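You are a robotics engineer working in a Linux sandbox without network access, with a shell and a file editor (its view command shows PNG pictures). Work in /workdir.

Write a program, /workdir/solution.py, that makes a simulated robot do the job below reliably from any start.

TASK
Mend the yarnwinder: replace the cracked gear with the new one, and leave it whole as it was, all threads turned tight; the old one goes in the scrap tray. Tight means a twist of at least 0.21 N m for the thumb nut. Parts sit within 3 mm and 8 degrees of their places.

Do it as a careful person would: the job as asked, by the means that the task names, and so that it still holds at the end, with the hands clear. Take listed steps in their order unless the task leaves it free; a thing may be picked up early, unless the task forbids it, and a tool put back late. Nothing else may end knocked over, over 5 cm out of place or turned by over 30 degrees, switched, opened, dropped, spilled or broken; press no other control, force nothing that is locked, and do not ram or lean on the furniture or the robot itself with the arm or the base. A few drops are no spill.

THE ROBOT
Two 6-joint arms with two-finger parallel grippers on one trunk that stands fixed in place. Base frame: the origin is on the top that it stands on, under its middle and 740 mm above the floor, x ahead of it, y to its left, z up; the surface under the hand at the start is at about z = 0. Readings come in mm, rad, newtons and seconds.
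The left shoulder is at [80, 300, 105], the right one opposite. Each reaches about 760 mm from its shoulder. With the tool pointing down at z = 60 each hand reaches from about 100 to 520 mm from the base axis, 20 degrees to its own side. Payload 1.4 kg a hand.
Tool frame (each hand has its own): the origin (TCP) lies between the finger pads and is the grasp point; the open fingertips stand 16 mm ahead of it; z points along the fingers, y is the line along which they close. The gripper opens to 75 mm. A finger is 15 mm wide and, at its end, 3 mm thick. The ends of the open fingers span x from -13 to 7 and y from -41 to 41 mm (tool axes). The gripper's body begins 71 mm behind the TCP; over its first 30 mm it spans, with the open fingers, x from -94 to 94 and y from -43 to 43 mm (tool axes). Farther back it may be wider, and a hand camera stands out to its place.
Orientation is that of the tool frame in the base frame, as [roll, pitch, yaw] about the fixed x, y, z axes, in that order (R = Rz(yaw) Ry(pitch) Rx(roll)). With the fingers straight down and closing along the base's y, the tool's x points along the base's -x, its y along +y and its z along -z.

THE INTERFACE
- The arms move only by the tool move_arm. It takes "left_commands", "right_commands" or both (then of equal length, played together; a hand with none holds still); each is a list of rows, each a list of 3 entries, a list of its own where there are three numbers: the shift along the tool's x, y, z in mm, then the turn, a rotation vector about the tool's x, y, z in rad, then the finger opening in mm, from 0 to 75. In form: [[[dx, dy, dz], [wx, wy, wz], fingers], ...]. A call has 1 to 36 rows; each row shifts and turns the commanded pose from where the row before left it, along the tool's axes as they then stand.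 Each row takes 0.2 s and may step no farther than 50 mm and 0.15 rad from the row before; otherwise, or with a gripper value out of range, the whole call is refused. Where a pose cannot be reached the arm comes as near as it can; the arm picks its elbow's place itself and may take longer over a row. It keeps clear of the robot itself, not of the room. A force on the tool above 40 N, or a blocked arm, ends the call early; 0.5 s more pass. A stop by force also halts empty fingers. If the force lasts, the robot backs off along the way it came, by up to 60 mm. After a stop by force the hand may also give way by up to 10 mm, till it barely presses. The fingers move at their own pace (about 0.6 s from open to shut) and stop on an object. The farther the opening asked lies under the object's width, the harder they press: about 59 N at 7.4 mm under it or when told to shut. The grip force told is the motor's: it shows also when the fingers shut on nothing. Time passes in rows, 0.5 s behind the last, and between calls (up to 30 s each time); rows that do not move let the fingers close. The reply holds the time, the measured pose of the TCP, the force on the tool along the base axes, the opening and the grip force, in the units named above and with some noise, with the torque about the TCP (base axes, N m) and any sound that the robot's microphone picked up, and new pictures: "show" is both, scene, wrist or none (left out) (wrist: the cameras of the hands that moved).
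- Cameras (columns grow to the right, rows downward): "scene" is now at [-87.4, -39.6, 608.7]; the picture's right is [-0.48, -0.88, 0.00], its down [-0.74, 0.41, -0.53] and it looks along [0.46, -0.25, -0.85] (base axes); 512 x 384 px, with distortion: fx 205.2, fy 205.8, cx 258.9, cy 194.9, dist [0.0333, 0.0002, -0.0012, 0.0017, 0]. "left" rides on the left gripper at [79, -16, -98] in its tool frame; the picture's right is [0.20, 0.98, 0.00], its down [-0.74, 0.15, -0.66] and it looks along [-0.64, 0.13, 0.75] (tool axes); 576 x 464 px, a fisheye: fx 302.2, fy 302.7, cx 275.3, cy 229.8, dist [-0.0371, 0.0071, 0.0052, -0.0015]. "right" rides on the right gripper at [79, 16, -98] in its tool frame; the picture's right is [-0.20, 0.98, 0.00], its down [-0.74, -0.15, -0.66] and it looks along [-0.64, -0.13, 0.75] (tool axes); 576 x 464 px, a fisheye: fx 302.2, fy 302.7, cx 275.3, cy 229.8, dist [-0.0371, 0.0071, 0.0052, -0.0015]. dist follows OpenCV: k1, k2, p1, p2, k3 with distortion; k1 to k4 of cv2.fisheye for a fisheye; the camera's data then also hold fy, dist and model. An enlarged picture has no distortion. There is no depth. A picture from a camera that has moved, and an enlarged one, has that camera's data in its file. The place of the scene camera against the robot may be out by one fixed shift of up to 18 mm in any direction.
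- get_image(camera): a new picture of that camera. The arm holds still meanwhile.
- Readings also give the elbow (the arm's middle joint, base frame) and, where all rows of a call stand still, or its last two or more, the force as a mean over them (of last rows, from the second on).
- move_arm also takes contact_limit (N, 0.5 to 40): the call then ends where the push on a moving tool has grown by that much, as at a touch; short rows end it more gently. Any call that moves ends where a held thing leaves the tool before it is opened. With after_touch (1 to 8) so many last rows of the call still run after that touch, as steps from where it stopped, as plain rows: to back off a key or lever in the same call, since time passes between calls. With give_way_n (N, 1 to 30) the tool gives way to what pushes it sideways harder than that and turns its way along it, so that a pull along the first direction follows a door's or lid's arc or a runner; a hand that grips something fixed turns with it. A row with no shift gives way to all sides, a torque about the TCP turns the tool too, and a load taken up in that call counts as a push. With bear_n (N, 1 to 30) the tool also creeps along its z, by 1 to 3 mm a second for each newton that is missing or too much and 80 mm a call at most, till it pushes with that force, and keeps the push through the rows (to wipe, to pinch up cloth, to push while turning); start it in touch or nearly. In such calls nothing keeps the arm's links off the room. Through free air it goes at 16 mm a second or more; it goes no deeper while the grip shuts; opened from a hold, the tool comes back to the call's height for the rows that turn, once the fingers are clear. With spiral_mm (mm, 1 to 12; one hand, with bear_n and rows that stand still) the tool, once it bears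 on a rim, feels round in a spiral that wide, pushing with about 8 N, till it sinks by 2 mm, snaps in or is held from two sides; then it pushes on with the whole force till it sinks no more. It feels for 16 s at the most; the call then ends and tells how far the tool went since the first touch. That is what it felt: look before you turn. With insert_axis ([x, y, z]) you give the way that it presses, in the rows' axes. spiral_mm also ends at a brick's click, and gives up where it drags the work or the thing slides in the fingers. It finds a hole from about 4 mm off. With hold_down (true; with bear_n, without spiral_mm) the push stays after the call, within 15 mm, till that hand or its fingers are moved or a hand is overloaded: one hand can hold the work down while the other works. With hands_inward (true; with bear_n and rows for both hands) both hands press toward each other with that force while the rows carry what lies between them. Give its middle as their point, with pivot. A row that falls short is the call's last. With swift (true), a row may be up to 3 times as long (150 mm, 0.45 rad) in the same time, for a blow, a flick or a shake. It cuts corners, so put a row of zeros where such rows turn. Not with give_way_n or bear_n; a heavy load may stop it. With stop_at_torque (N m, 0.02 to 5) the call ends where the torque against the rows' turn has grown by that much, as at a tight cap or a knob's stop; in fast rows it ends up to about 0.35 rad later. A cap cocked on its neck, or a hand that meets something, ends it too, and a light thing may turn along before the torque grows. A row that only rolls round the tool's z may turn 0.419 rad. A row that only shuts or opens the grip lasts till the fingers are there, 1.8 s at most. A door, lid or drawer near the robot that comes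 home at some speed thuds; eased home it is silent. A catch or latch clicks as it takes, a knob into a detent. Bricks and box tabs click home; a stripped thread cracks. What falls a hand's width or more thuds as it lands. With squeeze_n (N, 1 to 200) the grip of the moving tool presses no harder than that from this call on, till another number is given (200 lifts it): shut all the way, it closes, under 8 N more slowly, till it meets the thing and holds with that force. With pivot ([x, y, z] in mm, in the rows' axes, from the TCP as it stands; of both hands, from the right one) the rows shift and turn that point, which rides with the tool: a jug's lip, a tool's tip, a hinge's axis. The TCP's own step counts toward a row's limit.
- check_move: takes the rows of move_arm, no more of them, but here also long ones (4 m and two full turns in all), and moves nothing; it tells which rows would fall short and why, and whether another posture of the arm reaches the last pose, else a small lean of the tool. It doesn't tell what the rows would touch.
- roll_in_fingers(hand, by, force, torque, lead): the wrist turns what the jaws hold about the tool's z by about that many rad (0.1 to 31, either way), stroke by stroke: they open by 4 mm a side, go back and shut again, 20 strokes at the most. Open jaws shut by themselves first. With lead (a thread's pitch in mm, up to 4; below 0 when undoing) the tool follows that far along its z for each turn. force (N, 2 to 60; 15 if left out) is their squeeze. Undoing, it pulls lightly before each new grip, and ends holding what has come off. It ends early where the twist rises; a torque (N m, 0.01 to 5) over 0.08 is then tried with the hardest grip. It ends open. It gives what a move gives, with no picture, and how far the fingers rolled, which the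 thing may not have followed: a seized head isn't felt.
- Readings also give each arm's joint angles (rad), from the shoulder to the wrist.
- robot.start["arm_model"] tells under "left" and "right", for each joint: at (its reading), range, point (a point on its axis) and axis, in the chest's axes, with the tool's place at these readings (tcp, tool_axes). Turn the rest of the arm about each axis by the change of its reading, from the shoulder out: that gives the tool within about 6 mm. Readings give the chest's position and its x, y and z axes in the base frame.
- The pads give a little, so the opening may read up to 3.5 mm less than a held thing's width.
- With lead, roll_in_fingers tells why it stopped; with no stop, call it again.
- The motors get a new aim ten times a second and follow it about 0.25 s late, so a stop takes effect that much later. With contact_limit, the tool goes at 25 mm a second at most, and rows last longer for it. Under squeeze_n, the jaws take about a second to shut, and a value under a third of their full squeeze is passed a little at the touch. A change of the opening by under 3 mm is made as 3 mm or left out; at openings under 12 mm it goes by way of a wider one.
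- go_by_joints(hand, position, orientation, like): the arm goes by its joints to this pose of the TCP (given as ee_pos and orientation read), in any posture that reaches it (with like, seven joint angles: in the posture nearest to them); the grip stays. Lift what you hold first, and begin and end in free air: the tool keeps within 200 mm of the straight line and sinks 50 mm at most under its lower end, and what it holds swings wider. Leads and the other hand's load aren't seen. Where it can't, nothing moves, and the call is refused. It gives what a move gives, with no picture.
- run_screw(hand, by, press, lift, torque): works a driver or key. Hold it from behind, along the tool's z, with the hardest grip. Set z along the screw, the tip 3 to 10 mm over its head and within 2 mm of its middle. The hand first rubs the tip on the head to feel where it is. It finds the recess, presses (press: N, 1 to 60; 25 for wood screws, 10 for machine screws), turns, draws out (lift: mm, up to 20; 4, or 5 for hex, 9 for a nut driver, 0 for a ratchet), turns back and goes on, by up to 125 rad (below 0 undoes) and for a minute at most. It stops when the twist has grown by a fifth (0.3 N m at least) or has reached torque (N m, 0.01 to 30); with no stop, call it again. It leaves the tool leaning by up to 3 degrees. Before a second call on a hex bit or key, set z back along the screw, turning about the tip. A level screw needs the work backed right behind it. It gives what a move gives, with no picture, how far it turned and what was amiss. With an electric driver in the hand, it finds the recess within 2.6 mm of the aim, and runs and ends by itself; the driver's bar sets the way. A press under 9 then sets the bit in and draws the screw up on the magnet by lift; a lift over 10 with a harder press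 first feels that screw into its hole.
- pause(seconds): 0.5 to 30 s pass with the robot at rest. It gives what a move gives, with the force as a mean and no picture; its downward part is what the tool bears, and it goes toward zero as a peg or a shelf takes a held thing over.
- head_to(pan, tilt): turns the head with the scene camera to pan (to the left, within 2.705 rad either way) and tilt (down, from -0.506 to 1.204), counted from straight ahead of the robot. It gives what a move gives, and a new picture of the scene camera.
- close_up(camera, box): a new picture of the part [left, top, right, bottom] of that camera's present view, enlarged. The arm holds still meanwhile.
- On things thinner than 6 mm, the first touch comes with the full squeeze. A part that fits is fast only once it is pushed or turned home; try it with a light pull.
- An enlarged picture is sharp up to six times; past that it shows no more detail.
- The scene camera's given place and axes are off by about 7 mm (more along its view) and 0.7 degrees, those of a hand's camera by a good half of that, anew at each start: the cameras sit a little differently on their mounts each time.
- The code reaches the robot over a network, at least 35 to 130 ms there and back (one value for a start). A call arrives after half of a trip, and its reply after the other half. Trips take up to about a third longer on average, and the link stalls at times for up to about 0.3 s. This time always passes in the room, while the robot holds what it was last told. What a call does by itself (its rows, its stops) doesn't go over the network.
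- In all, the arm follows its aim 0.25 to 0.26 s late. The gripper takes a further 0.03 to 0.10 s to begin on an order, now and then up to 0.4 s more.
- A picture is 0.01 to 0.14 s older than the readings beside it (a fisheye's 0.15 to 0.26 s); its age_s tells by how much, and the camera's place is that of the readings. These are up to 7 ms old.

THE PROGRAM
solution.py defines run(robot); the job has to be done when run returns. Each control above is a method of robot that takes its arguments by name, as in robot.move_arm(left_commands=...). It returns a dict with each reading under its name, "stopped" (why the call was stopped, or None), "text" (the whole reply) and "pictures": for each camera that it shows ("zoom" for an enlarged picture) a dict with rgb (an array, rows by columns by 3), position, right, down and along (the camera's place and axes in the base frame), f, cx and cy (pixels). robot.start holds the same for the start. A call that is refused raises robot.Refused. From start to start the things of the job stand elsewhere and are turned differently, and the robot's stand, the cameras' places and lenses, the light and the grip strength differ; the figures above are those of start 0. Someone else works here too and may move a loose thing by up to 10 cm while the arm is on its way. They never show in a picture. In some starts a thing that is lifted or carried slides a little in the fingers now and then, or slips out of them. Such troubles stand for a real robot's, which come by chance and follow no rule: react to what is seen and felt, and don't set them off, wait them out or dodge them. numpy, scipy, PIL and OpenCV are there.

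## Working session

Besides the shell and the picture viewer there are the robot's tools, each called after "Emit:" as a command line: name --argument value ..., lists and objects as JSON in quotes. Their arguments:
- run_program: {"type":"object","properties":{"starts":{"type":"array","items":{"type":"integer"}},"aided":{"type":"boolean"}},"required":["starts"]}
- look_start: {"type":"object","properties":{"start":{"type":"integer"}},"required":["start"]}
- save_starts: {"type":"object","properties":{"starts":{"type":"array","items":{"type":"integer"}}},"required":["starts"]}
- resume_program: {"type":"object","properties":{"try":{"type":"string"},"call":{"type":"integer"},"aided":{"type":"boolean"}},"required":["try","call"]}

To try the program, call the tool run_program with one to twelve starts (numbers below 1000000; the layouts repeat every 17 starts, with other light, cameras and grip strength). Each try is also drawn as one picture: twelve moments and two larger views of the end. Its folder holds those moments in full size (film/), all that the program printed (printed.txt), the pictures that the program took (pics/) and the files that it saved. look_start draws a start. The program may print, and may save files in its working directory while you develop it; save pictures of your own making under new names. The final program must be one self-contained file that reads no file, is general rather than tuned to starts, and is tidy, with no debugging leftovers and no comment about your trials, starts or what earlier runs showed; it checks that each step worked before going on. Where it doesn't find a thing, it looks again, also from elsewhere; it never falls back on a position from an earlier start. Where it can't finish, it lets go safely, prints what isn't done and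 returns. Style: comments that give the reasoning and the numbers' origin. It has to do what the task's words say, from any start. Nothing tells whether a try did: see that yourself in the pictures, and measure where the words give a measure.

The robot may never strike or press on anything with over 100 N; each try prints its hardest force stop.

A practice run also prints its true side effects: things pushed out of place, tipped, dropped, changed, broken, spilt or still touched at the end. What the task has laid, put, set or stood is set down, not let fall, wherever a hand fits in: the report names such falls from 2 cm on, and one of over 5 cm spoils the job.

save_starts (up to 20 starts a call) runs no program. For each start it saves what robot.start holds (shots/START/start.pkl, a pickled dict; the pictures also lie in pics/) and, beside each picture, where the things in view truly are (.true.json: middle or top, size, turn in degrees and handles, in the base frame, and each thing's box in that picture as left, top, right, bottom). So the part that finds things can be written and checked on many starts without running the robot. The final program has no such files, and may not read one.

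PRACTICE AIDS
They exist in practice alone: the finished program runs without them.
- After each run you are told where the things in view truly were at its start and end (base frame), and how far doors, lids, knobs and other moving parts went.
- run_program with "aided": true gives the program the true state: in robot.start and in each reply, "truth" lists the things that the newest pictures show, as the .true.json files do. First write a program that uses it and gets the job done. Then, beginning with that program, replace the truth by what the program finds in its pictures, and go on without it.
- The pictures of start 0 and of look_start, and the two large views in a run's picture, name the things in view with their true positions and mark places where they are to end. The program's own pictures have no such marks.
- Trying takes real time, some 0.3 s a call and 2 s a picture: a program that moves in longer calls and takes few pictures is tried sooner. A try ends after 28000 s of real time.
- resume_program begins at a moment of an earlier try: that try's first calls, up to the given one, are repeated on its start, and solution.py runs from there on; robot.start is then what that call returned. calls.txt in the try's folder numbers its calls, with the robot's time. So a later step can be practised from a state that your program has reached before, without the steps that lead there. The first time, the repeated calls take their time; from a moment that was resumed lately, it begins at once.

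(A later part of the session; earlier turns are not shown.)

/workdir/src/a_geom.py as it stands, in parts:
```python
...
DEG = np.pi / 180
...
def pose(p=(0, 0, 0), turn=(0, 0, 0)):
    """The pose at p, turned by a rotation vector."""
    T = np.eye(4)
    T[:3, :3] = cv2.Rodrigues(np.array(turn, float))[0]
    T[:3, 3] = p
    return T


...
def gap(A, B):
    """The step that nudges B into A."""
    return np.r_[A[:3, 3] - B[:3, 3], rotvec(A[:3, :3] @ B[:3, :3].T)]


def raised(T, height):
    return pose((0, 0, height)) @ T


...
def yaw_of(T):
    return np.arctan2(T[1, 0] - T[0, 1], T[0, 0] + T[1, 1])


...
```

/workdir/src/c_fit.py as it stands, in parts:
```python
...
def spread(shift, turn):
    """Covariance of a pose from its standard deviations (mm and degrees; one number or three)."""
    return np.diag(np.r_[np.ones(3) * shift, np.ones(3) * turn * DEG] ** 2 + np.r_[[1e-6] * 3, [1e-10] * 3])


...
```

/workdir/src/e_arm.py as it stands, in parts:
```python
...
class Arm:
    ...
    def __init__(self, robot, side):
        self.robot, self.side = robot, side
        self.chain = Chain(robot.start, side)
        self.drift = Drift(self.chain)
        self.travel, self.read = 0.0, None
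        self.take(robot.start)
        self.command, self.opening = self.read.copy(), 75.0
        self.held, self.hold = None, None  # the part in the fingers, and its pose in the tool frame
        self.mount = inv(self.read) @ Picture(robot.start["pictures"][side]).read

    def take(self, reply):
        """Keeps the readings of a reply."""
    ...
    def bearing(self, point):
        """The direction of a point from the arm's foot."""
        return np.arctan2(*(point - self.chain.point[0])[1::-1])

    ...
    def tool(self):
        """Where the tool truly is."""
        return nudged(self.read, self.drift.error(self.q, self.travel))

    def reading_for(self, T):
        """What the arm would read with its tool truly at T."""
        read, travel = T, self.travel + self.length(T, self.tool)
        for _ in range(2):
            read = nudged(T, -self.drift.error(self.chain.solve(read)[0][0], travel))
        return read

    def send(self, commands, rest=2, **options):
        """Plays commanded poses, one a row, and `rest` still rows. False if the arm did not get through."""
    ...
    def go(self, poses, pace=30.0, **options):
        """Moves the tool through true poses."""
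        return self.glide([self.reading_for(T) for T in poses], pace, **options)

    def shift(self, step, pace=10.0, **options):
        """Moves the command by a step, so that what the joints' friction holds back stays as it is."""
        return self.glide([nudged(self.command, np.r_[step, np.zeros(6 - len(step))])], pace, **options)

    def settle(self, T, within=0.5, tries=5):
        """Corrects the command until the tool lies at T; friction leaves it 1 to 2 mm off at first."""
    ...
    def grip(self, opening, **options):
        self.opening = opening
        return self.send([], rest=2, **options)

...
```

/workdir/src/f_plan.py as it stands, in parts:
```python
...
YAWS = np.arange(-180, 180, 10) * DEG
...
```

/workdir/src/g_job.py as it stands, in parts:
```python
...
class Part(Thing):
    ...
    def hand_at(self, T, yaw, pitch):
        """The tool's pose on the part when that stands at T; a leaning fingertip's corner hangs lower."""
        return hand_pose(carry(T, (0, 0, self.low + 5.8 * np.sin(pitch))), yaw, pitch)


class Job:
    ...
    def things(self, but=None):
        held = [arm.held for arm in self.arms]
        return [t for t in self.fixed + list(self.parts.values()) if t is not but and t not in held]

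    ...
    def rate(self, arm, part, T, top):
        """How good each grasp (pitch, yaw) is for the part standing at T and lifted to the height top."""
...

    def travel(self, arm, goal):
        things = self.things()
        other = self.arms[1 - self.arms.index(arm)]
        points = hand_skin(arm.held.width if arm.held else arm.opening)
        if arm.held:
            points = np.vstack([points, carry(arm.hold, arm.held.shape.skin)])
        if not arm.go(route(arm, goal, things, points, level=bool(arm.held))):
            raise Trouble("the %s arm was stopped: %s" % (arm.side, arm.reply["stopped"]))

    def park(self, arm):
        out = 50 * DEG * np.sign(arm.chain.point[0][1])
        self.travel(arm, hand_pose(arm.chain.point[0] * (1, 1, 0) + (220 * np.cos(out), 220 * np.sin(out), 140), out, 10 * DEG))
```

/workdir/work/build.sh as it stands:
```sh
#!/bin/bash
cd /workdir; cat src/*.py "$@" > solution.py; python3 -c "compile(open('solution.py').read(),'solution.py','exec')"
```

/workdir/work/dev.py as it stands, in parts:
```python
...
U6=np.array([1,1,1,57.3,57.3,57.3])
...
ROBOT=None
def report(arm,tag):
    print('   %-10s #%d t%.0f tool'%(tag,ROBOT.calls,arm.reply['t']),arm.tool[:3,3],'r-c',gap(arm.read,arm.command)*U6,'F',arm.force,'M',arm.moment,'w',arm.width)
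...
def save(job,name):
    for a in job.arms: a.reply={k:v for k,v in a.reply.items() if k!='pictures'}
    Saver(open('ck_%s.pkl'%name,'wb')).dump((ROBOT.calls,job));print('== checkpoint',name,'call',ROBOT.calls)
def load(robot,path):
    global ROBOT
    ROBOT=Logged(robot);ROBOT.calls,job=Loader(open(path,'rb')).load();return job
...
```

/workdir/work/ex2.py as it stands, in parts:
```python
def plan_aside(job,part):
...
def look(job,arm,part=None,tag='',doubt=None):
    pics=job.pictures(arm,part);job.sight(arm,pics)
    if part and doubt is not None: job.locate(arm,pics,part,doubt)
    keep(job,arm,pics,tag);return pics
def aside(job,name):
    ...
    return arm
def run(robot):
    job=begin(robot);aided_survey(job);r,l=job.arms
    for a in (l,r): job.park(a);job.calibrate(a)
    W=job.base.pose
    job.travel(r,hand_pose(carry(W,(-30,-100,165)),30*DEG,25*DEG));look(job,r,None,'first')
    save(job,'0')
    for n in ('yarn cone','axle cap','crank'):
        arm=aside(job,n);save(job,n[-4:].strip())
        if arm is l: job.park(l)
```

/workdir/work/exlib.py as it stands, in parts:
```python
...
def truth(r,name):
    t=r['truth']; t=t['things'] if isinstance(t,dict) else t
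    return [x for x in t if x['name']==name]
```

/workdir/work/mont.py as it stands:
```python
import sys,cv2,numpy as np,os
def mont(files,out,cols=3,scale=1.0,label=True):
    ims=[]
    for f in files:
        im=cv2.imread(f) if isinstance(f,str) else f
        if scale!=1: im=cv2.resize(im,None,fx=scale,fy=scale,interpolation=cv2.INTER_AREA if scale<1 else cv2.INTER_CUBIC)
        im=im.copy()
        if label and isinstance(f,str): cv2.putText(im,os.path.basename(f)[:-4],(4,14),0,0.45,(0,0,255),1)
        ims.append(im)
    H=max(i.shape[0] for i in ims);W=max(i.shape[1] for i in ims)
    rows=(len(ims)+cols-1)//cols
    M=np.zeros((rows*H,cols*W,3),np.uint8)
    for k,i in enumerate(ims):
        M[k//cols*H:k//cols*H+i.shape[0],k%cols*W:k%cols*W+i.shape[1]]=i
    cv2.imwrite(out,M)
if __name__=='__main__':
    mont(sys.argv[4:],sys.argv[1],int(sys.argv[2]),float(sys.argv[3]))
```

```bash
cd /workdir && head -62 runs/009_start5/printed.txt | cut -c1-190; ls runs/009_start5
```

```text
      fit finger+finger q0.96 len327 [ 2.65 -3.28 -2.48 -0.09  0.    0.02]
      fit finger+finger q0.86 len294 [ 2.56  0.59 -2.44 -0.22 -0.1   0.27]
      fit BASE+BAR q0.73 len224 [-4.58 13.55  3.6   1.77 -0.1  -1.79]
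== checkpoint 0 call 8
plan yarn cone 26.069391473942808 right pitch 10 yaw 40 [200. -24.   0.] 20.000000000000004
      fit BASE+BAR q0.87 len377 [ 2.22 -9.38 -0.75  1.2   0.7   0.08]
      fit BASE+BAR q0.95 len388 [-0.18 -1.49  0.11  0.11  0.02  0.01]
      fit CONE q0.98 len251 [ 0.06 -0.29  0.11  0.18  0.17  1.18]
   at         #18 t24 tool [319.41 -25.6  111.84] r-c [ 0.91 -1.43 -1.95 -0.66  0.24 -0.51] F [3.4 3.9 2. ] M [-0.08 -0.01  0.  ] w 53.1
   off [ 0.53  0.84  0.59  0.03  0.03 -0.01]
   shut       #19 t26 tool [319.1  -25.4  111.94] r-c [ 0.61 -1.23 -1.85 -0.57  0.31 -0.54] F [2.44 2.56 0.92] M [-0.04  0.04 -0.06] w 37.0
   grip 59.0 {'name': 'yarn cone', 'centre': [321.0, -26.0, 113.0], 'size': [80.0, 80.0, 85.0], 'yaw': -90.0, 'tilt': 1, 'foot_top_z': [70.0, 156.0]}
   pull       #20 t27 tool [319.11 -24.87 115.06] r-c [ 0.61 -0.73 -2.75 -0.47  0.09 -0.44] F [-0.8 -1.8 -2.9] M [-0.02 -0.05 -0.08] w 37.0
   pull       #21 t28 tool [318.88 -24.47 119.75] r-c [ 0.31 -0.33 -2.15 -0.31  0.07 -0.36] F [-0.7 -2.5 -2.9] M [ 0.03 -0.06 -0.04] w 37.0
   pull       #22 t30 tool [319.78 -23.9  124.27] r-c [ 1.21  0.17 -1.65 -0.14 -0.16 -0.42] F [-2.  -2.5 -3. ] M [ 0.01 -0.03 -0.04] w 37.0
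   pull       #23 t31 tool [320.83 -23.55 129.84] r-c [ 2.21  0.47 -0.15  0.09 -0.27 -0.45] F [-4.3 -5.  -3.2] M [ 0.04 -0.08 -0.04] w 37.0
   lifted     #24 t33 tool [319.81 -25.21 148.1 ] r-c [ 0.99  1.17  0.01  0.47 -0.47 -0.11] F [-3.87 -4.46 -3.67] M [0.08 0.   0.01] w 37.0
      fit BASE+BAR q0.93 len367 [-0.26  0.6  -0.27 -0.03  0.04  0.1 ]
      fit CONE q0.97 len222 [-0.18  0.37  0.59  0.71  0.18  1.16]
   truth {'name': 'yarn cone', 'centre': [321.0, -25.0, 149.0], 'size': [80.0, 80.0, 85.0], 'yaw': -90.0, 'tilt': 1, 'foot_top_z': [106.0, 192.0]} [321.   -24.46 106.87]
      fit BASE+BAR q0.97 len202 [-2.71 -5.18  0.77 -0.1   0.63  0.31]
   low        #29 t40 tool [199.49 -26.49  47.13] r-c [ 0.14 -1.84 -0.41 -0.44  0.22 -0.45] F [-1.01 -0.49 -0.92] M [-0.03 -0.04 -0.08] w 37.0
   down       #30 t41 tool [199.69 -26.15  45.99] r-c [ 0.34 -1.54  0.99 -0.23  0.22 -0.43] F [-0.1  0.5  1.9] M [-0.01 -0.02 -0.05] w 37.0
   down       #31 t43 tool [199.11 -25.54  43.26] r-c [-0.26 -0.94  0.79 -0.23  0.22 -0.31] F [ 0.3 -1.2  1.5] M [-0.08  0.01 -0.05] w 37.0
   down       #32 t44 tool [198.72 -25.93  41.23] r-c [-0.66 -1.34  1.29 -0.23  0.22 -0.31] F [0.4 1.1 4.8] M [ 0.02 -0.01 -0.03] w 37.0
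   down       #33 t46 tool [198.54 -25.93  40.52] r-c [-0.86 -1.34  3.09 -0.23  0.22 -0.31] F [ 0.5  0.6 10.4] M [ 0.22 -0.08 -0.02] w 37.0
   down       #34 t47 tool [198.34 -26.12  39.41] r-c [-1.06 -1.54  4.49 -0.26  0.38 -0.18] F [-0.6 -0.3 16.2] M [ 0.    0.1  -0.04] w 37.0
   open       #35 t49 tool [197.59 -24.67  35.16] r-c [-1.86 -0.14  0.29 -0.33  0.28 -0.03] F [0.8  0.26 3.83] M [-0.06  0.03 -0.03] w 52.8
      fit BASE+BAR q0.89 len375 [ 1.16 -1.89  0.14  0.18 -0.12 -0.09]
      fit CONE q1.00 len250 [-1.03 -0.58  0.56 -0.01  0.05 -0.88]
   truth {'name': 'yarn cone', 'centre': [199.0, -25.0, 43.0], 'size': [80.0, 80.0, 85.0], 'yaw': -73.0, 'tilt': 0, 'foot_top_z': [0.0, 85.0]} [198.97 -24.58   0.56]
== checkpoint cone call 38
plan axle cap 20.876546570513522 left pitch 10 yaw -40 [416.  72.   0.] -49.999999999999986
      fit BASE+BAR q0.80 len247 [ -5.65 -12.85   3.7   -3.06  -2.96  -1.92]
      fit BASE+BAR q0.93 len340 [ 0.63 -0.3   0.61 -0.16 -0.05 -0.03]
      fit CAP q0.99 len70 [ 0.34  0.22  0.12 -0.    0.02 -0.18]
      [45 move_arm] left hand out of reach, approached as far as the arm can: row 2 (row 2: the arm would meet the other arm; short by 6.0 mm and 0.0 rad)
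      [46 move_arm] left hand out of reach, approached as far as the arm can: row 2 (row 2: the arm would meet the other arm; short by 5.0 mm and 0.0 rad)
   at         #46 t64 tool [317.4   75.   113.68] r-c [0. 0. 0. 0. 0. 0.] F [ 0.1  0.1 -0.7] M [0.09 0.01 0.04] w 38.0
   off [-1.67  1.71 10.91  0.93  0.48  0.4 ]
   shut       #47 t66 tool [316.85  74.45 116.1 ] r-c [-0.6  -0.5   2.5  -0.27 -0.14 -0.08] F [ 0.73 -0.38  2.65] M [0.06 0.09 0.03] w 0.0
   grip 44.7 {'name': 'axle cap', 'centre': [320.0, 72.0, 93.0], 'size': [22.0, 22.0, 15.0], 'yaw': -90.0, 'tilt': 0, 'foot_top_z': [85.0, 100.0]}
   pull       #48 t67 tool [319.57  72.72 119.4 ] r-c [ 2.   -2.2   2.   -0.76 -0.78 -0.01] F [-3.6  2.8 -2.2] M [-0.02 -0.01  0.02] w 0.0
   pull       #49 t68 tool [319.96  72.54 122.47] r-c [ 2.3  -2.3   1.   -0.76 -0.78 -0.01] F [-3.9  3.4 -1.9] M [-0.03 -0.05  0.07] w 0.0
   pull       #50 t70 tool [319.9   72.13 127.06] r-c [ 2.1  -2.6   1.5  -0.76 -0.78 -0.01] F [-3.3  4.  -2.8] M [-0.04 -0.05  0.08] w 0.0
   pull       #51 t71 tool [319.48  72.82 130.48] r-c [ 1.6  -1.8   0.8  -0.69 -0.69 -0.01] F [-2.   1.6 -1.8] M [-0.05 -0.05  0.05] w 0.0
   lifted     #52 t73 tool [319.84  73.75 124.83] r-c [ 0.75  0.5   0.25 -0.13 -0.1  -0.07] F [ 3.78 -4.56  1.72] M [ 0.08 -0.01  0.05] w 0.0
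      fit BASE+BAR q0.92 len347 [ 1.27  1.34  0.5   0.01 -0.03  0.23]
      fit CAP q0.90 len57 [-4.12  2.06 -6.74 -0.21 -0.48  0.13]
   truth {'name': 'axle cap', 'centre': [320.0, 72.0, 93.0], 'size': [22.0, 22.0, 15.0], 'yaw': -90.0, 'tilt': 0, 'foot_top_z': [85.0, 100.0]} [319.42  73.13  87.17]
      fit BASE+BAR q0.80 len146 [ 3.18 -4.5   2.16 -1.21 -0.66  0.51]
   low        #57 t80 tool [416.03  69.67  45.85] r-c [ 1.01 -1.58  2.99 -0.5  -0.3  -0.22] F [-0.13 -0.07  1.8 ] M [0.07 0.04 0.01] w 0.0
   down       #58 t82 tool [416.28  69.78  44.31] r-c [ 1.31 -1.48  3.99 -0.5  -0.31 -0.1 ] F [ 0.  -1.1  2.1] M [0.08 0.05 0.03] w 0.0
   down       #59 t83 tool [416.36  69.73  41.47] r-c [ 1.41 -1.58  3.69 -0.5  -0.31 -0.1 ] F [-0.5  0.1  1.7] M [0.1  0.04 0.04] w 0.0
   down       #60 t85 tool [415.81  70.62  38.77] r-c [ 0.91 -0.78  3.39 -0.44 -0.2  -0.13] F [-3.5  1.6  1. ] M [ 0.07 -0.03  0.03] w 0.0
   down       #61 t86 tool [415.9   69.97  36.58] r-c [ 1.01 -1.48  3.69 -0.44 -0.2  -0.13] F [ 1.6 -1.6  1.4] M [0.1  0.02 0.04] w 0.0
   down       #62 t88 tool [415.77  70.04  34.19] r-c [ 0.91 -1.48  3.79 -0.5  -0.31 -0.1 ] F [ 1.2 -1.2  2.6] M [0.04 0.02 0.02] w 0.0
   open       #63 t89 tool [415.32  69.29  33.22] r-c [ 0.41 -2.28  2.79 -0.44 -0.19 -0.24] F [-2.35  1.44  0.69] M [0.06 0.02 0.05] w 38.0
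      fit BASE+BAR q0.74 len94 [-0.52 -0.89  0.96 -0.    0.03  0.09]
      fit CAP q0.00 len0 [0. 0. 0. 0. 0. 0.]
   truth {'name': 'axle cap', 'centre': [320.0, 72.0, 93.0], 'size': [22.0, 22.0, 15.0], 'yaw': -90.0, 'tilt': 0, 'foot_top_z': [85.0, 100.0]} [416.  72.   0.]
== checkpoint cap call 66
calls.txt
ck_0.pkl
ck_cap.pkl
ck_cone.pkl
film
film.png
pics
printed.txt
solution.py
view_008.pkl
view_011.pkl
view_014.pkl
view_026.pkl
view_028.pkl
view_038.pkl
view_041.pkl
view_044.pkl
view_054.pkl
view_056.pkl
view_066.pkl
view_070.pkl
view_073.pkl
view_083.pkl
```

```bash
cd /workdir && python3 - <<'E'
s=open('src/g_job.py').read()
s=s.replace('''        things = self.things()
        other = self.arms[1 - self.arms.index(arm)]
''','''        other = self.arms[1 - self.arms.index(arm)]
        if not other.parked and not parking:
            self.park(other)
        things, arm.parked = self.things(), parking
''').replace("def travel(self, arm, goal):","def travel(self, arm, goal, parking=False):").replace("140), out, 10 * DEG))","140), out, 10 * DEG), parking=True)")
open('src/g_job.py','w').write(s)
s=open('src/e_arm.py').read()
s=s.replace("        self.held, self.hold = None, None","        self.parked = False\n        self.held, self.hold = None, None")
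open('src/e_arm.py','w').write(s)
s=open('work/ex2.py').read()
s=s[:s.index('def run(')]+'''
def tr(name,y=None):
    ts=[t for t in LAST if t['name']==name];return [(t['centre'],t['yaw'],t['tilt']) for t in ts]
def run(robot):
    global LAST
    job=load(robot,'/workdir/runs/009_start5/ck_cone.pkl');r,l=job.arms;r.parked=False;l.parked=True
    for n in ('axle cap','crank'):
        arm=aside(job,n);save(job,n[-4:].strip())
    part=job.parts['left nut'];arm=l;yaw=arm.bearing(part.pose[:3,3])
    G=part.hand_at(part.pose,yaw,0);arm.opening=60
    job.travel(arm,raised(G,30));look(job,arm,part,'above nut');arm.opening=40
    arm.go([G],8);arm.settle(G,0.8,3);report(arm,'at');save(job,'nut')
    for k in range(5):
        arm.take(ROBOT.roll_in_fingers(hand='left',by=-3.0,force=40,lead=-2));print(arm.reply['text'][:0],yaw_of(arm.read@pose(turn=(0,np.pi,0)))/DEG);report(arm,'rolled')
        LAST=ROBOT.get_image(camera='left')['truth'];print(tr('thumb nut'))
        if arm.width<30: break
'''
open('work/ex2.py','w').write(s)
E
work/build.sh work/dev.py work/ex2.py
```

```text
(no output)
```

Emit:
resume_program --try "009_start5" --call 38 --aided true

```text
start 5: the program ran to its end; ended at 366 s after 75 calls; force stops 0; side effects: cw nut0 is still touched; picture: runs/010_start5/film.png
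truly, at the start (base frame, mm): new gear middle [411.0, 258.0, 32.0], turned 11.0 degrees; double gear middle [320.0, 20.0, 38.0], turned -90.0 degrees; bridge bar middle [320.0, 20.0, 62.0], turned -90.0 degrees; crank middle [303.0, 72.0, 91.0], turned -90.0 degrees; yarn cone middle [320.0, -25.0, 112.0], turned -90.0 degrees; thumb nut middle [320.0, 145.0, 74.0], turned -90.0 degrees; thumb nut middle [320.0, -105.0, 74.0], turned -90.0 degrees; axle cap middle [320.0, 72.0, 93.0], turned -90.0 degrees; cracked gear middle [320.0, 72.0, 52.0], turned -90.0 degrees; scrap top [360.0, -350.0, 4.0], turned -90.0 degrees; scrap tray middle [360.0, -350.0, 14.0], turned -90.0 degrees; leaflet middle [570.0, -36.0, 133.0], turned -100.0 degrees
truly, at the end (base frame, mm): new gear middle [411.0, 258.0, 32.0], turned 11.0 degrees; double gear middle [320.0, 20.0, 38.0], turned -87.0 degrees; cone pinion middle [320.0, -25.0, 52.0], turned -90.0 degrees; bridge bar middle [320.0, 20.0, 62.0], turned -90.0 degrees; crank middle [152.0, 82.0, 12.0], turned 116.0 degrees; yarn cone middle [199.0, -25.0, 43.0], turned -73.0 degrees; thumb nut middle [320.0, 145.0, 77.0], turned 156.0 degrees; thumb nut middle [320.0, -105.0, 74.0], turned -90.0 degrees; axle cap middle [417.0, 73.0, 8.0], turned -139.0 degrees; cracked gear middle [320.0, 72.0, 52.0], turned -91.0 degrees; scrap top [360.0, -350.0, 4.0], turned -90.0 degrees; scrap tray middle [360.0, -350.0, 14.0], turned -90.0 degrees; leaflet middle [570.0, -36.0, 133.0], turned -100.0 degrees
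0.    0.04 -0.07] w 0.0
   down       #92 t131 tool [221.8  109.14  20.28] r-c [-1.78  1.55  2.    0.2   0.06 -0.27] F [0.5 1.2 2.7] M [ 0.01  0.05 -0.02] w 0.0
   down       #93 t132 tool [222.42 108.21  17.09] r-c [-1.18  0.55  1.2   0.2   0.06 -0.27] F [ 0.7 -0.2  1.9] M [ 0.07  0.05 -0.02] w 0.0
   down       #94 t134 tool [222.16 108.44  16.  ] r-c [-1.48  0.75  2.6   0.2   0.06 -0.27] F [ 0.9 -0.1  4.5] M [ 0.03  0.08 -0.04] w 0.0
   down       #95 t135 tool [221.86 108.64  15.6 ] r-c [-1.78  0.95  4.7   0.24  0.1  -0.38] F [ 2.3 -0.8 12.1] M [ 0.15  0.14 -0.05] w 0.0
   open       #96 t136 tool [234.28 122.3   17.47] r-c [10.82 14.55  6.1   4.23 -3.73 -0.25] F [ 3.77  4.34 17.61] M [-0.03  0.36  0.02] w 44.9
      fit BASE+BAR q0.99 len198 [ 0.12 -0.06 -0.12 -0.04 -0.03  0.09]
      fit CRANK q0.00 len0 [0. 0. 0. 0. 0. 0.]
   truth {'name': 'crank', 'centre': [152.0, 82.0, 12.0], 'size': [30.0, 63.0, 43.0], 'yaw': 116.0, 'tilt': 92, 'foot_top_z': [-8.0, 32.0]} [224. 108.   0.]
== checkpoint rank call 99
      fit BASE+BAR q0.87 len322 [ 0.07  1.75 -0.08  0.09  0.23  0.14]
   at         #105 t147 tool [320.16 144.71  84.9 ] r-c [-1.58  0.65  1.19  0.48  0.3   0.56] F [ 1.  -0.9  1.4] M [0.09 0.06 0.  ] w 39.9
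== checkpoint nut call 105
      [106 roll_in_fingers] fingers rolled: -3.002 | strokes: 5
 38.35127350379142
   rolled     #106 t195 tool [319.6  145.12  86.57] r-c [-2.48  3.25  5.79 -4.88  3.86 71.09] F [-1.22  0.42 -1.03] M [-0.05  0.    0.01] w 68.0
[([320.0, 145.0, 75.0], 75.0, 0), ([320.0, -105.0, 74.0], -90.0, 0)]
      [108 roll_in_fingers] fingers rolled: -3.002 | strokes: 5
 57.29736910892278
   rolled     #108 t246 tool [317.88 142.35  90.43] r-c [-4.08  0.25 11.19 -6.2   5.3  89.94] F [-4.35  1.38 -1.66] M [0.   0.   0.02] w 45.2
[([320.0, 145.0, 76.0], -119.0, 0), ([320.0, -105.0, 74.0], -90.0, 0)]
      [110 roll_in_fingers] fingers rolled: -3.002 | strokes: 5
 48.01934576572595
   rolled     #110 t305 tool [316.98 144.14  95.14] r-c [-5.08  2.35 15.69 -7.31  4.05 80.62] F [ 2.28 -1.33  0.58] M [0.02 0.05 0.05] w 45.5
[([320.0, 145.0, 76.0], 39.0, 0), ([320.0, -105.0, 74.0], -90.0, 0)]
      [112 roll_in_fingers] fingers rolled: -2.042 | strokes: 5 | stopped: the arm has no room for the strokes
 75.59589027452105
   rolled     #112 t365 tool [319.09 146.24  96.58] r-c [ -2.78   4.15  19.19  -9.66   5.91 108.02] F [-0.72 -1.62  0.22] M [ 0.06  0.12 -0.02] w 28.1
[([320.0, 145.0, 77.0], 156.0, 0), ([320.0, -105.0, 74.0], -90.0, 0)]
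```

```bash
cd /workdir && head -52 runs/010_start5/printed.txt | cut -c1-170
```

```text
plan axle cap 20.876546570513522 left pitch 10 yaw -40 [416.  72.   0.] -49.999999999999986
      fit BASE+BAR q0.78 len228 [ -5.29 -12.53   3.48  -3.14  -2.73  -1.98]
      fit BASE+BAR q0.95 len349 [ 0.36 -0.34  0.52 -0.13 -0.13 -0.05]
      fit CAP q0.99 len71 [ 0.37  0.04  0.23 -0.01  0.02 -0.19]
   at         #49 t72 tool [319.39  72.83 101.87] r-c [ 0.12  1.28 -0.32  0.39  0.11  0.56] F [ 3.6 -2.2  0.5] M [0.11 0.   0.05] w 38.0
   off [ 0.28 -0.27 -1.01 -0.04 -0.02  0.  ]
   shut       #50 t73 tool [319.67  73.03 101.56] r-c [ 0.42  1.48 -0.62  0.47  0.19  0.56] F [-1.88  2.17  0.34] M [-0.12 -0.05  0.08] w 20.8
   grip 59.3 {'name': 'axle cap', 'centre': [320.0, 72.0, 93.0], 'size': [22.0, 22.0, 15.0], 'yaw': -90.0, 'tilt': 0, 'foot_top_z': [85.0, 100.0]}
   pull       #51 t74 tool [320.1   72.92 102.48] r-c [ 0.82  1.38 -3.72  0.43  0.15  0.51] F [-5.1  4.2 -7.3] M [-0.2  -0.14  0.08] w 20.8
      [52 move_arm] heard: pop
   pull       #52 t76 tool [320.73  72.59 107.5 ] r-c [ 1.32  1.18 -2.82  0.51  0.23  0.56] F [-0.3  0.4 -3.3] M [ 0.   -0.09  0.08] w 20.8
   pull       #53 t77 tool [321.84  71.52 110.9 ] r-c [ 2.32  0.18 -3.32  0.2  -0.03  0.49] F [-0.1 -0.2 -3. ] M [ 0.   -0.07  0.04] w 20.8
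   pull       #54 t78 tool [322.22  70.13 115.84] r-c [ 2.52 -1.12 -2.42  0.08 -0.15  0.38] F [-1.1  1.5 -3. ] M [ 0.   -0.06  0.03] w 20.8
   lifted     #55 t80 tool [321.32  72.09 123.64] r-c [ 2.2  -1.02 -0.96 -0.11 -0.1  -0.01] F [-0.68  0.36 -1.73] M [-0.04 -0.02  0.  ] w 20.8
      fit BASE+BAR q0.96 len338 [ 0.99  0.87  0.3   0.06 -0.02  0.23]
      fit CAP q0.98 len41 [-0.79 -0.43 -1.29  0.02 -0.12 -0.01]
   truth {'name': 'axle cap', 'centre': [321.0, 71.0, 114.0], 'size': [22.0, 22.0, 15.0], 'yaw': -90.0, 'tilt': 0, 'foot_top_z': [106.0, 121.0]} [321.29  70.63 106.02]
      fit BASE+BAR q0.86 len112 [ 2.48 -0.95  0.2  -0.88 -0.25  0.74]
   low        #60 t87 tool [416.14  75.17  24.87] r-c [0.22 2.25 1.35 0.67 0.06 0.08] F [-3.2   1.64  0.91] M [0.07 0.05 0.  ] w 20.8
   down       #61 t89 tool [415.91  75.42  22.45] r-c [0.02 2.45 1.45 0.67 0.06 0.08] F [ 0.7 -0.6  1.9] M [0.06 0.04 0.03] w 20.8
   down       #62 t90 tool [415.89  75.87  19.98] r-c [ 0.02  2.85  1.55  0.56 -0.05  0.1 ] F [ 1.  -0.1  2.3] M [0.06 0.02 0.  ] w 20.8
   down       #63 t92 tool [415.45  75.43  17.65] r-c [-0.38  2.35  1.75  0.55 -0.11  0.06] F [ 0.6 -0.7  1.9] M [0.03 0.01 0.01] w 20.8
   down       #64 t93 tool [415.34  75.54  16.62] r-c [-0.48  2.45  3.15  0.56 -0.05  0.1 ] F [-1.6  0.7  4.5] M [0.03 0.   0.01] w 20.8
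   down       #65 t95 tool [415.33  75.65  16.14] r-c [-0.48  2.55  5.15  0.67 -0.05  0.1 ] F [ 2.5 -1.6  9.9] M [0.04 0.06 0.01] w 20.8
   open       #66 t96 tool [409.97  76.35  16.32] r-c [-5.88  3.25  5.05  0.7   1.23  0.2 ] F [-0.38 -1.1   9.41] M [ 0.17 -0.04  0.01] w 37.6
      fit BASE+BAR q0.76 len83 [-0.08 -1.1   1.09  0.32 -0.14 -0.27]
      fit CAP q0.98 len69 [ 0.36  2.96 -1.19  0.03 -0.01  0.25]
   truth {'name': 'axle cap', 'centre': [417.0, 73.0, 8.0], 'size': [22.0, 22.0, 15.0], 'yaw': -139.0, 'tilt': 0, 'foot_top_z': [0.0, 15.0]} [416.36  74.96  -1.19]
== checkpoint cap call 69
plan crank 20.06971075329706 left pitch 10 yaw -40 [224. 108.   0.] 0.0
      fit BASE+BAR q0.97 len404 [ 0.06 -0.26  0.14  0.08 -0.15  0.02]
      fit BASE+BAR q0.95 len377 [-0.42  0.08 -0.54  0.15  0.07 -0.  ]
      fit CRANK q0.83 len154 [-0.22  0.25  0.02  0.01  0.02  0.15]
   at         #79 t112 tool [318.91  72.92  87.53] r-c [-0.55  1.4   0.38  0.29  0.22 -0.34] F [-0.1  0.2 -0.9] M [ 0.    0.04 -0.07] w 45.9
   off [ 0.4  -0.39 -0.15  0.24 -0.21  0.12]
   shut       #80 t114 tool [320.12  72.53  87.66] r-c [ 0.65  1.    0.58  0.3  -0.02 -0.3 ] F [0.75 0.08 0.27] M [ 0.    0.06 -0.03] w 28.4
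   grip 59.3 {'name': 'crank', 'centre': [303.0, 73.0, 91.0], 'size': [30.0, 63.0, 43.0], 'yaw': -93.0, 'tilt': 1, 'foot_top_z': [69.0, 113.0]}
   pull       #81 t115 tool [320.53  71.97  90.39] r-c [ 1.05  0.5  -0.62  0.22 -0.1  -0.42] F [-1.5  1.  -1.6] M [-0.05 -0.02  0.01] w 28.4
   pull       #82 t117 tool [320.76  71.78  93.95] r-c [ 1.25  0.4  -1.02  0.22 -0.1  -0.42] F [-1.6  1.9 -3.3] M [-0.08 -0.02 -0.08] w 28.4
   pull       #83 t118 tool [320.48  71.61  97.58] r-c [ 0.95  0.3  -1.42  0.35 -0.06 -0.4 ] F [-0.8  0.8 -2.8] M [-0.06 -0.03 -0.03] w 28.4
   pull       #84 t120 tool [321.77  70.99 101.89] r-c [ 2.25 -0.2  -1.02  0.2  -0.31 -0.27] F [-1.4  0.4 -2.3] M [-0.05 -0.04 -0.04] w 28.4
      [85 move_arm] stopped in row 7 (left hand): the held thing left the tool; the commanded pose is now the measured one
   lifted     #85 t121 tool [320.89  73.11 122.54] r-c [0. 0. 0. 0. 0. 0.] F [ 0.51 -0.49 -2.09] M [-0.04 -0.05  0.  ] w 0.0
      fit BASE+BAR q0.96 len415 [ 0.92  0.84  0.29 -0.07  0.06  0.22]
      fit CRANK q0.14 len26 [-0.61 -2.01  0.55  1.62 -2.41  1.44]
   truth {'name': 'crank', 'centre': [152.0, 81.0, 13.0], 'size': [30.0, 63.0, 43.0], 'yaw': 138.0, 'tilt': 95, 'foot_top_z': [-8.0, 34.0]} [320.57  72.8  104.9 ]
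      fit BASE+BAR q0.98 len163 [-1.3  -0.7   2.13  0.22  0.61  0.32]
   low        #90 t128 tool [222.84 108.27  24.57] r-c [-0.68  0.75  1.3   0.13 -0.03 -0.27] F [-0.31  0.27  2.19] M [0.08 0.04 0.01] w 0.0
   down       #91 t129 tool [222.31 108.12  23.06] r-c [-1.28  0.55  2.3   0.09 -0.07 -0.38] F [ 0.3 -0.3  1.2] M [ 0.    0.04 -0.07] w 0.0
   down       #92 t131 tool [221.8  109.14  20.28] r-c [-1.78  1.55  2.    0.2   0.06 -0.27] F [0.5 1.2 2.7] M [ 0.01  0.05 -0.02] w 0.0
   down       #93 t132 tool [222.42 108.21  17.09] r-c [-1.18  0.55  1.2   0.2   0.06 -0.27] F [ 0.7 -0.2  1.9] M [ 0.07  0.05 -0.02] w 0.0
   down       #94 t134 tool [222.16 108.44  16.  ] r-c [-1.48  0.75  2.6   0.2   0.06 -0.27] F [ 0.9 -0.1  4.5] M [ 0.03  0.08 -0.04] w 0.0
```

View /workdir/runs/010_start5/film.png

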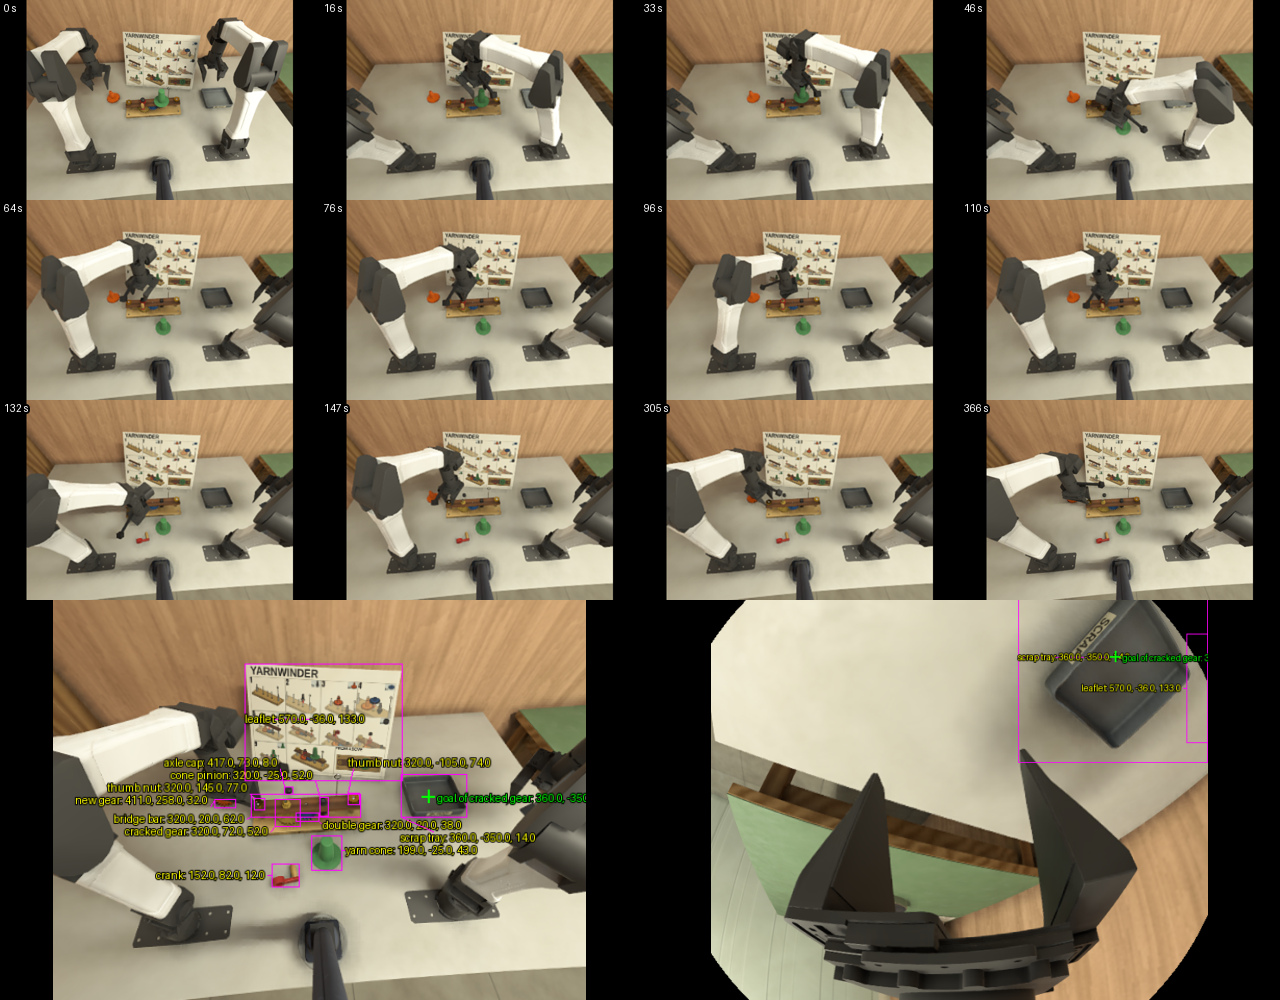

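```bash
cd /workdir && python3 - <<'E'
s=open('work/ex2.py').read()
s=s[:s.index('def run(')]+'''
def run(robot):
    global LAST
    t0=time.time()
    job=load(robot,'/workdir/runs/010_start5/ck_cap.pkl');r,l=job.arms
    name='crank';part=job.parts[name];arm,pitch,yaw,spot=plan_aside(job,part)
    G=part.hand_at(part.pose,yaw,pitch);arm.opening=75
    job.travel(arm,raised(G,part.free-part.pose[2,3]));look(job,arm,part,'above '+name)
    arm.opening=part.width+16
    arm.go([raised(G,15)],15);look(job,arm,part,'near '+name,spread((.5,.5,.5),(0.3,0.3,3)))
    G=part.hand_at(part.pose,yaw,pitch);arm.go([G],8);arm.settle(G,0.8,3);report(arm,'at');print('   off',gap(arm.tool,G)*U6)
    arm.grip(0,squeeze_n=20);arm.send([]);report(arm,'shut');print('   grip',arm.reply[arm.side+'_grip_force'],ROBOT.truth.get(name))
    for h in range(14):
        ok=arm.shift([0,0,4],4,rest=1);report(arm,'pull')
        if h>3 or not ok: LAST=ROBOT.get_image(camera='left')['truth'];print(tr('crank'))
        if not ok: break
    print(time.time()-t0)
'''
open('work/ex3.py','w').write(s)
E
work/build.sh work/dev.py work/ex3.py
```

```text
(no output)
```

Emit:
resume_program --try "010_start5" --call 69 --aided true

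```text
start 5: the program ran to its end; ended at 137 s after 35 calls; force stops 0; side effects: cw crank is still touched; picture: runs/011_start5/film.png
truly, at the start (base frame, mm): new gear middle [411.0, 258.0, 32.0], turned 11.0 degrees; double gear middle [320.0, 20.0, 38.0], turned -90.0 degrees; bridge bar middle [320.0, 20.0, 62.0], turned -90.0 degrees; crank middle [303.0, 72.0, 91.0], turned -90.0 degrees; yarn cone middle [320.0, -25.0, 112.0], turned -90.0 degrees; thumb nut middle [320.0, 145.0, 74.0], turned -90.0 degrees; thumb nut middle [320.0, -105.0, 74.0], turned -90.0 degrees; axle cap middle [320.0, 72.0, 93.0], turned -90.0 degrees; cracked gear middle [320.0, 72.0, 52.0], turned -90.0 degrees; scrap top [360.0, -350.0, 4.0], turned -90.0 degrees; scrap tray middle [360.0, -350.0, 14.0], turned -90.0 degrees; leaflet middle [570.0, -36.0, 133.0], turned -100.0 degrees
truly, at the end (base frame, mm): new gear middle [411.0, 258.0, 32.0], turned 11.0 degrees; double gear middle [320.0, 20.0, 38.0], turned -90.0 degrees; cone pinion middle [320.0, -25.0, 52.0], turned -90.0 degrees; bridge bar middle [320.0, 20.0, 62.0], turned -90.0 degrees; crank middle [301.0, 70.0, 136.0], turned -86.0 degrees; yarn cone middle [199.0, -25.0, 43.0], turned -73.0 degrees; thumb nut middle [320.0, 145.0, 74.0], turned -90.0 degrees; thumb nut middle [320.0, -105.0, 74.0], turned -90.0 degrees; axle cap middle [417.0, 73.0, 8.0], turned -139.0 degrees; cracked gear middle [320.0, 72.0, 52.0], turned -90.0 degrees; scrap top [360.0, -350.0, 4.0], turned -90.0 degrees; scrap tray middle [360.0, -350.0, 14.0], turned -90.0 degrees; leaflet middle [570.0, -36.0, 133.0], turned -100.0 degrees
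7
   grip 17.2 {'name': 'crank', 'centre': [303.0, 72.0, 91.0], 'size': [30.0, 63.0, 43.0], 'yaw': -91.0, 'tilt': 1, 'foot_top_z': [70.0, 113.0]}
   pull       #81 t116 tool [319.92  71.97  90.33] r-c [ 1.22  1.01 -0.3   0.05 -0.01 -0.23] F [-3.4  2.3 -1.8] M [-0.05 -0.04 -0.01] w 28.7
   pull       #82 t117 tool [319.97  71.83  93.45] r-c [ 1.22  0.91 -1.2   0.05 -0.01 -0.23] F [-1.6  1.2 -2.7] M [-0.07 -0.08 -0.07] w 28.7
   pull       #83 t119 tool [319.92  71.65  97.41] r-c [ 1.12  0.81 -1.2   0.09  0.04 -0.23] F [-1.7  1.4 -1.8] M [-0.02 -0.07 -0.05] w 28.7
   pull       #84 t120 tool [321.75  70.85 101.97] r-c [ 2.92  0.11 -0.5  -0.22 -0.22 -0.25] F [-1.5  1.1 -2.7] M [-0.03  0.   -0.04] w 28.7
   pull       #85 t122 tool [321.52  70.28 106.19] r-c [ 2.62 -0.39 -0.3  -0.22 -0.22 -0.25] F [-1.6  2.2 -2.9] M [-0.04 -0.09 -0.03] w 28.7
[([306.0, 70.0, 110.0], -90.0, 1)]
   pull       #87 t124 tool [320.87  70.77 110.66] r-c [ 1.92  0.21  0.2  -0.14 -0.14 -0.25] F [ 2.5 -1.4 -0.2] M [ 0.   -0.03 -0.05] w 29.0
[([300.0, 72.0, 103.0], -86.0, 23)]
   pull       #89 t126 tool [320.93  69.52 113.93] r-c [ 1.92 -0.99 -0.5  -0.25 -0.27 -0.13] F [-1.3  2.2 -3. ] M [-0.05 -0.06 -0.04] w 29.0
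[([300.0, 70.0, 106.0], -86.0, 24)]
   pull       #91 t127 tool [321.78  69.22 118.78] r-c [ 2.72 -1.19  0.4  -0.33 -0.35 -0.13] F [-2.3  2.1 -3.1] M [-0.05 -0.02 -0.04] w 29.0
[([300.0, 70.0, 111.0], -86.0, 24)]
   pull       #93 t129 tool [321.98  70.3  122.15] r-c [ 2.92  0.01 -0.2  -0.29 -0.31 -0.02] F [-0.7  1.3 -2.4] M [-0.05 -0.03  0.01] w 29.0
[([300.0, 71.0, 115.0], -86.0, 24)]
   pull       #95 t131 tool [321.56  69.62 126.15] r-c [ 2.42 -0.59 -0.2  -0.33 -0.35 -0.02] F [-2.2  1.9 -2.9] M [-0.08 -0.02 -0.06] w 29.0
[([300.0, 70.0, 119.0], -86.0, 24)]
   pull       #97 t132 tool [321.82  68.8  132.13] r-c [ 2.62 -1.29  1.8  -0.41 -0.44 -0.13] F [-1.6  2.1 -1.2] M [-0.03 -0.03 -0.01] w 29.0
[([301.0, 70.0, 125.0], -86.0, 24)]
   pull       #99 t134 tool [322.16  69.11 135.49] r-c [ 2.92 -0.89  1.2  -0.41 -0.44 -0.13] F [-4.1  4.2 -3.6] M [-0.04 -0.08 -0.05] w 29.0
[([300.0, 70.0, 128.0], -86.0, 24)]
   pull       #101 t135 tool [322.41  68.71 139.72] r-c [ 3.12 -1.19  1.4  -0.41 -0.44 -0.13] F [-3.7  3.5 -3.2] M [-0.04 -0.06 -0.03] w 29.0
[([301.0, 70.0, 132.0], -86.0, 24)]
   pull       #103 t137 tool [322.35  68.53 143.18] r-c [ 3.02 -1.29  0.8  -0.41 -0.44 -0.13] F [-5.1  4.  -3.4] M [-0.06 -0.05  0.03] w 29.0
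[([301.0, 70.0, 136.0], -86.0, 24)]
42.743019819259644
```

```bash
cd /workdir && ls runs/011_start5/pics | grep png | tr '\n' ' '; python3 - <<'E'
import sys,glob,cv2;sys.path.insert(0,'work')
from mont import mont
f=sorted(glob.glob('runs/011_start5/pics/*left.png'))
print(f)
ims=[cv2.imread(x)[60:400,110:450] for x in (f[-10],f[-9],f[-1])]
mont(ims,'work/a.png',3,1.7)
E
```

```text
087_zoom.png 090_left.png 091_zoom.png 093_left.png 094_zoom.png 107_left.png 110_left.png 112_left.png 114_left.png 117_left.png 119_left.png 121_left.png 123_left.png 125_left.png 128_left.png ['runs/011_start5/pics/090_left.png', 'runs/011_start5/pics/093_left.png', 'runs/011_start5/pics/107_left.png', 'runs/011_start5/pics/110_left.png', 'runs/011_start5/pics/112_left.png', 'runs/011_start5/pics/114_left.png', 'runs/011_start5/pics/117_left.png', 'runs/011_start5/pics/119_left.png', 'runs/011_start5/pics/121_left.png', 'runs/011_start5/pics/123_left.png', 'runs/011_start5/pics/125_left.png', 'runs/011_start5/pics/128_left.png']
```

View /workdir/work/a.png

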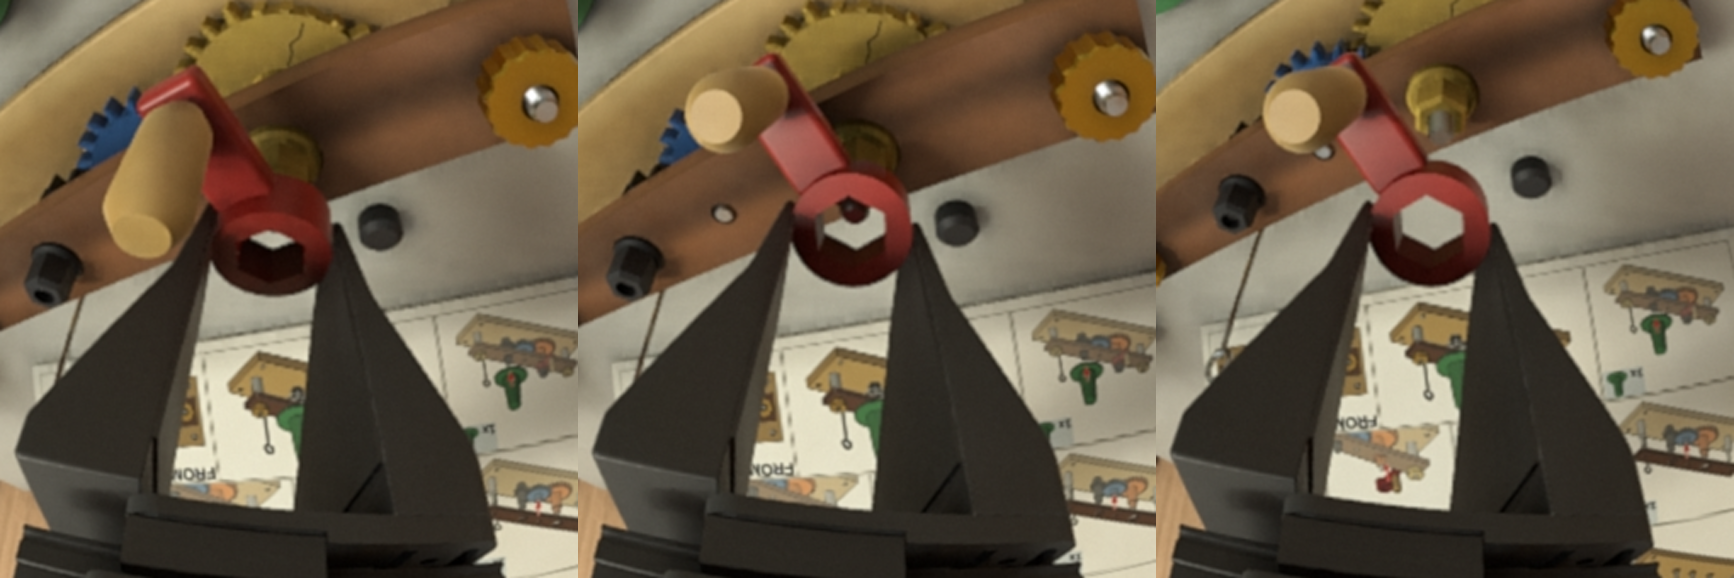

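```bash
cd /workdir && python3 - <<'E'
s=open('src/e_arm.py').read()
s=s.replace('''    def shift(self, step''','''    def sweep(self, poses, **options):
        """Moves the tool through true poses, one a row."""
        return self.send([self.reading_for(T) for T in poses], swift=True, **options)

    def shift(self, step''')
open('src/e_arm.py','w').write(s)
s=open('work/ex2.py').read()
s=s[:s.index('def run(')]+'''
def arc(part,T,a,b,rise=0,step=0.22):
    n=int(abs(b-a)/step)+3;sp=np.minimum(1,np.minimum(np.arange(n)+0.7,n-0.5-np.arange(n))/2);sh=np.cumsum(sp)/sp.sum()
    return [part.hand_at(raised(T,rise*s),a+(b-a)*s,0) for s in sh]
def run(robot):
    global LAST
    t0=time.time()
    job=load(robot,'/workdir/runs/010_start5/ck_nut.pkl');r,l=job.arms
    part=job.parts['left nut'];arm=l;mid=arm.bearing(part.pose[:3,3]);T=part.pose
    rating=job.rate(arm,part,T,94);print(mid/DEG,[(round(y/DEG),round(v)) for y,v in zip(YAWS,rating[0]) if v>-90])
    a,b=mid-1.5,mid+1.5;arm.opening=44
    arm.sweep(arc(part,T,mid,b));look(job,arm,None,'b');arm.sweep(arc(part,T,b,a));look(job,arm,None,'a')
    for k in range(30):
        arm.settle(part.hand_at(T,a,0),1,1);report(arm,'at')
        arm.grip(0,squeeze_n=200 if k==0 else 30);
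        arm.sweep(arc(part,T,a,b,0.7));report(arm,'turned');z0=arm.tool[2,3]
        arm.shift([0,0,6],4,rest=1);report(arm,'pull');rose=arm.tool[2,3]-z0
        if k%3==0 or rose>4: LAST=ROBOT.get_image(camera='left')['truth'];print(k,tr('thumb nut')[:1],time.time()-t0)
        if rose>4: break
        arm.shift([0,0,-6],4,rest=0);arm.grip(44);T=raised(T,0.65);arm.sweep(arc(part,T,b,a))
    for h in range(5): arm.shift([0,0,4],4,rest=1);report(arm,'pull')
    part.pose=T;look(job,arm,part,'nut off');save(job,'nutoff')
'''
open('work/ex3.py','w').write(s)
E
work/build.sh work/dev.py work/ex3.py
```

```text
(no output)
```

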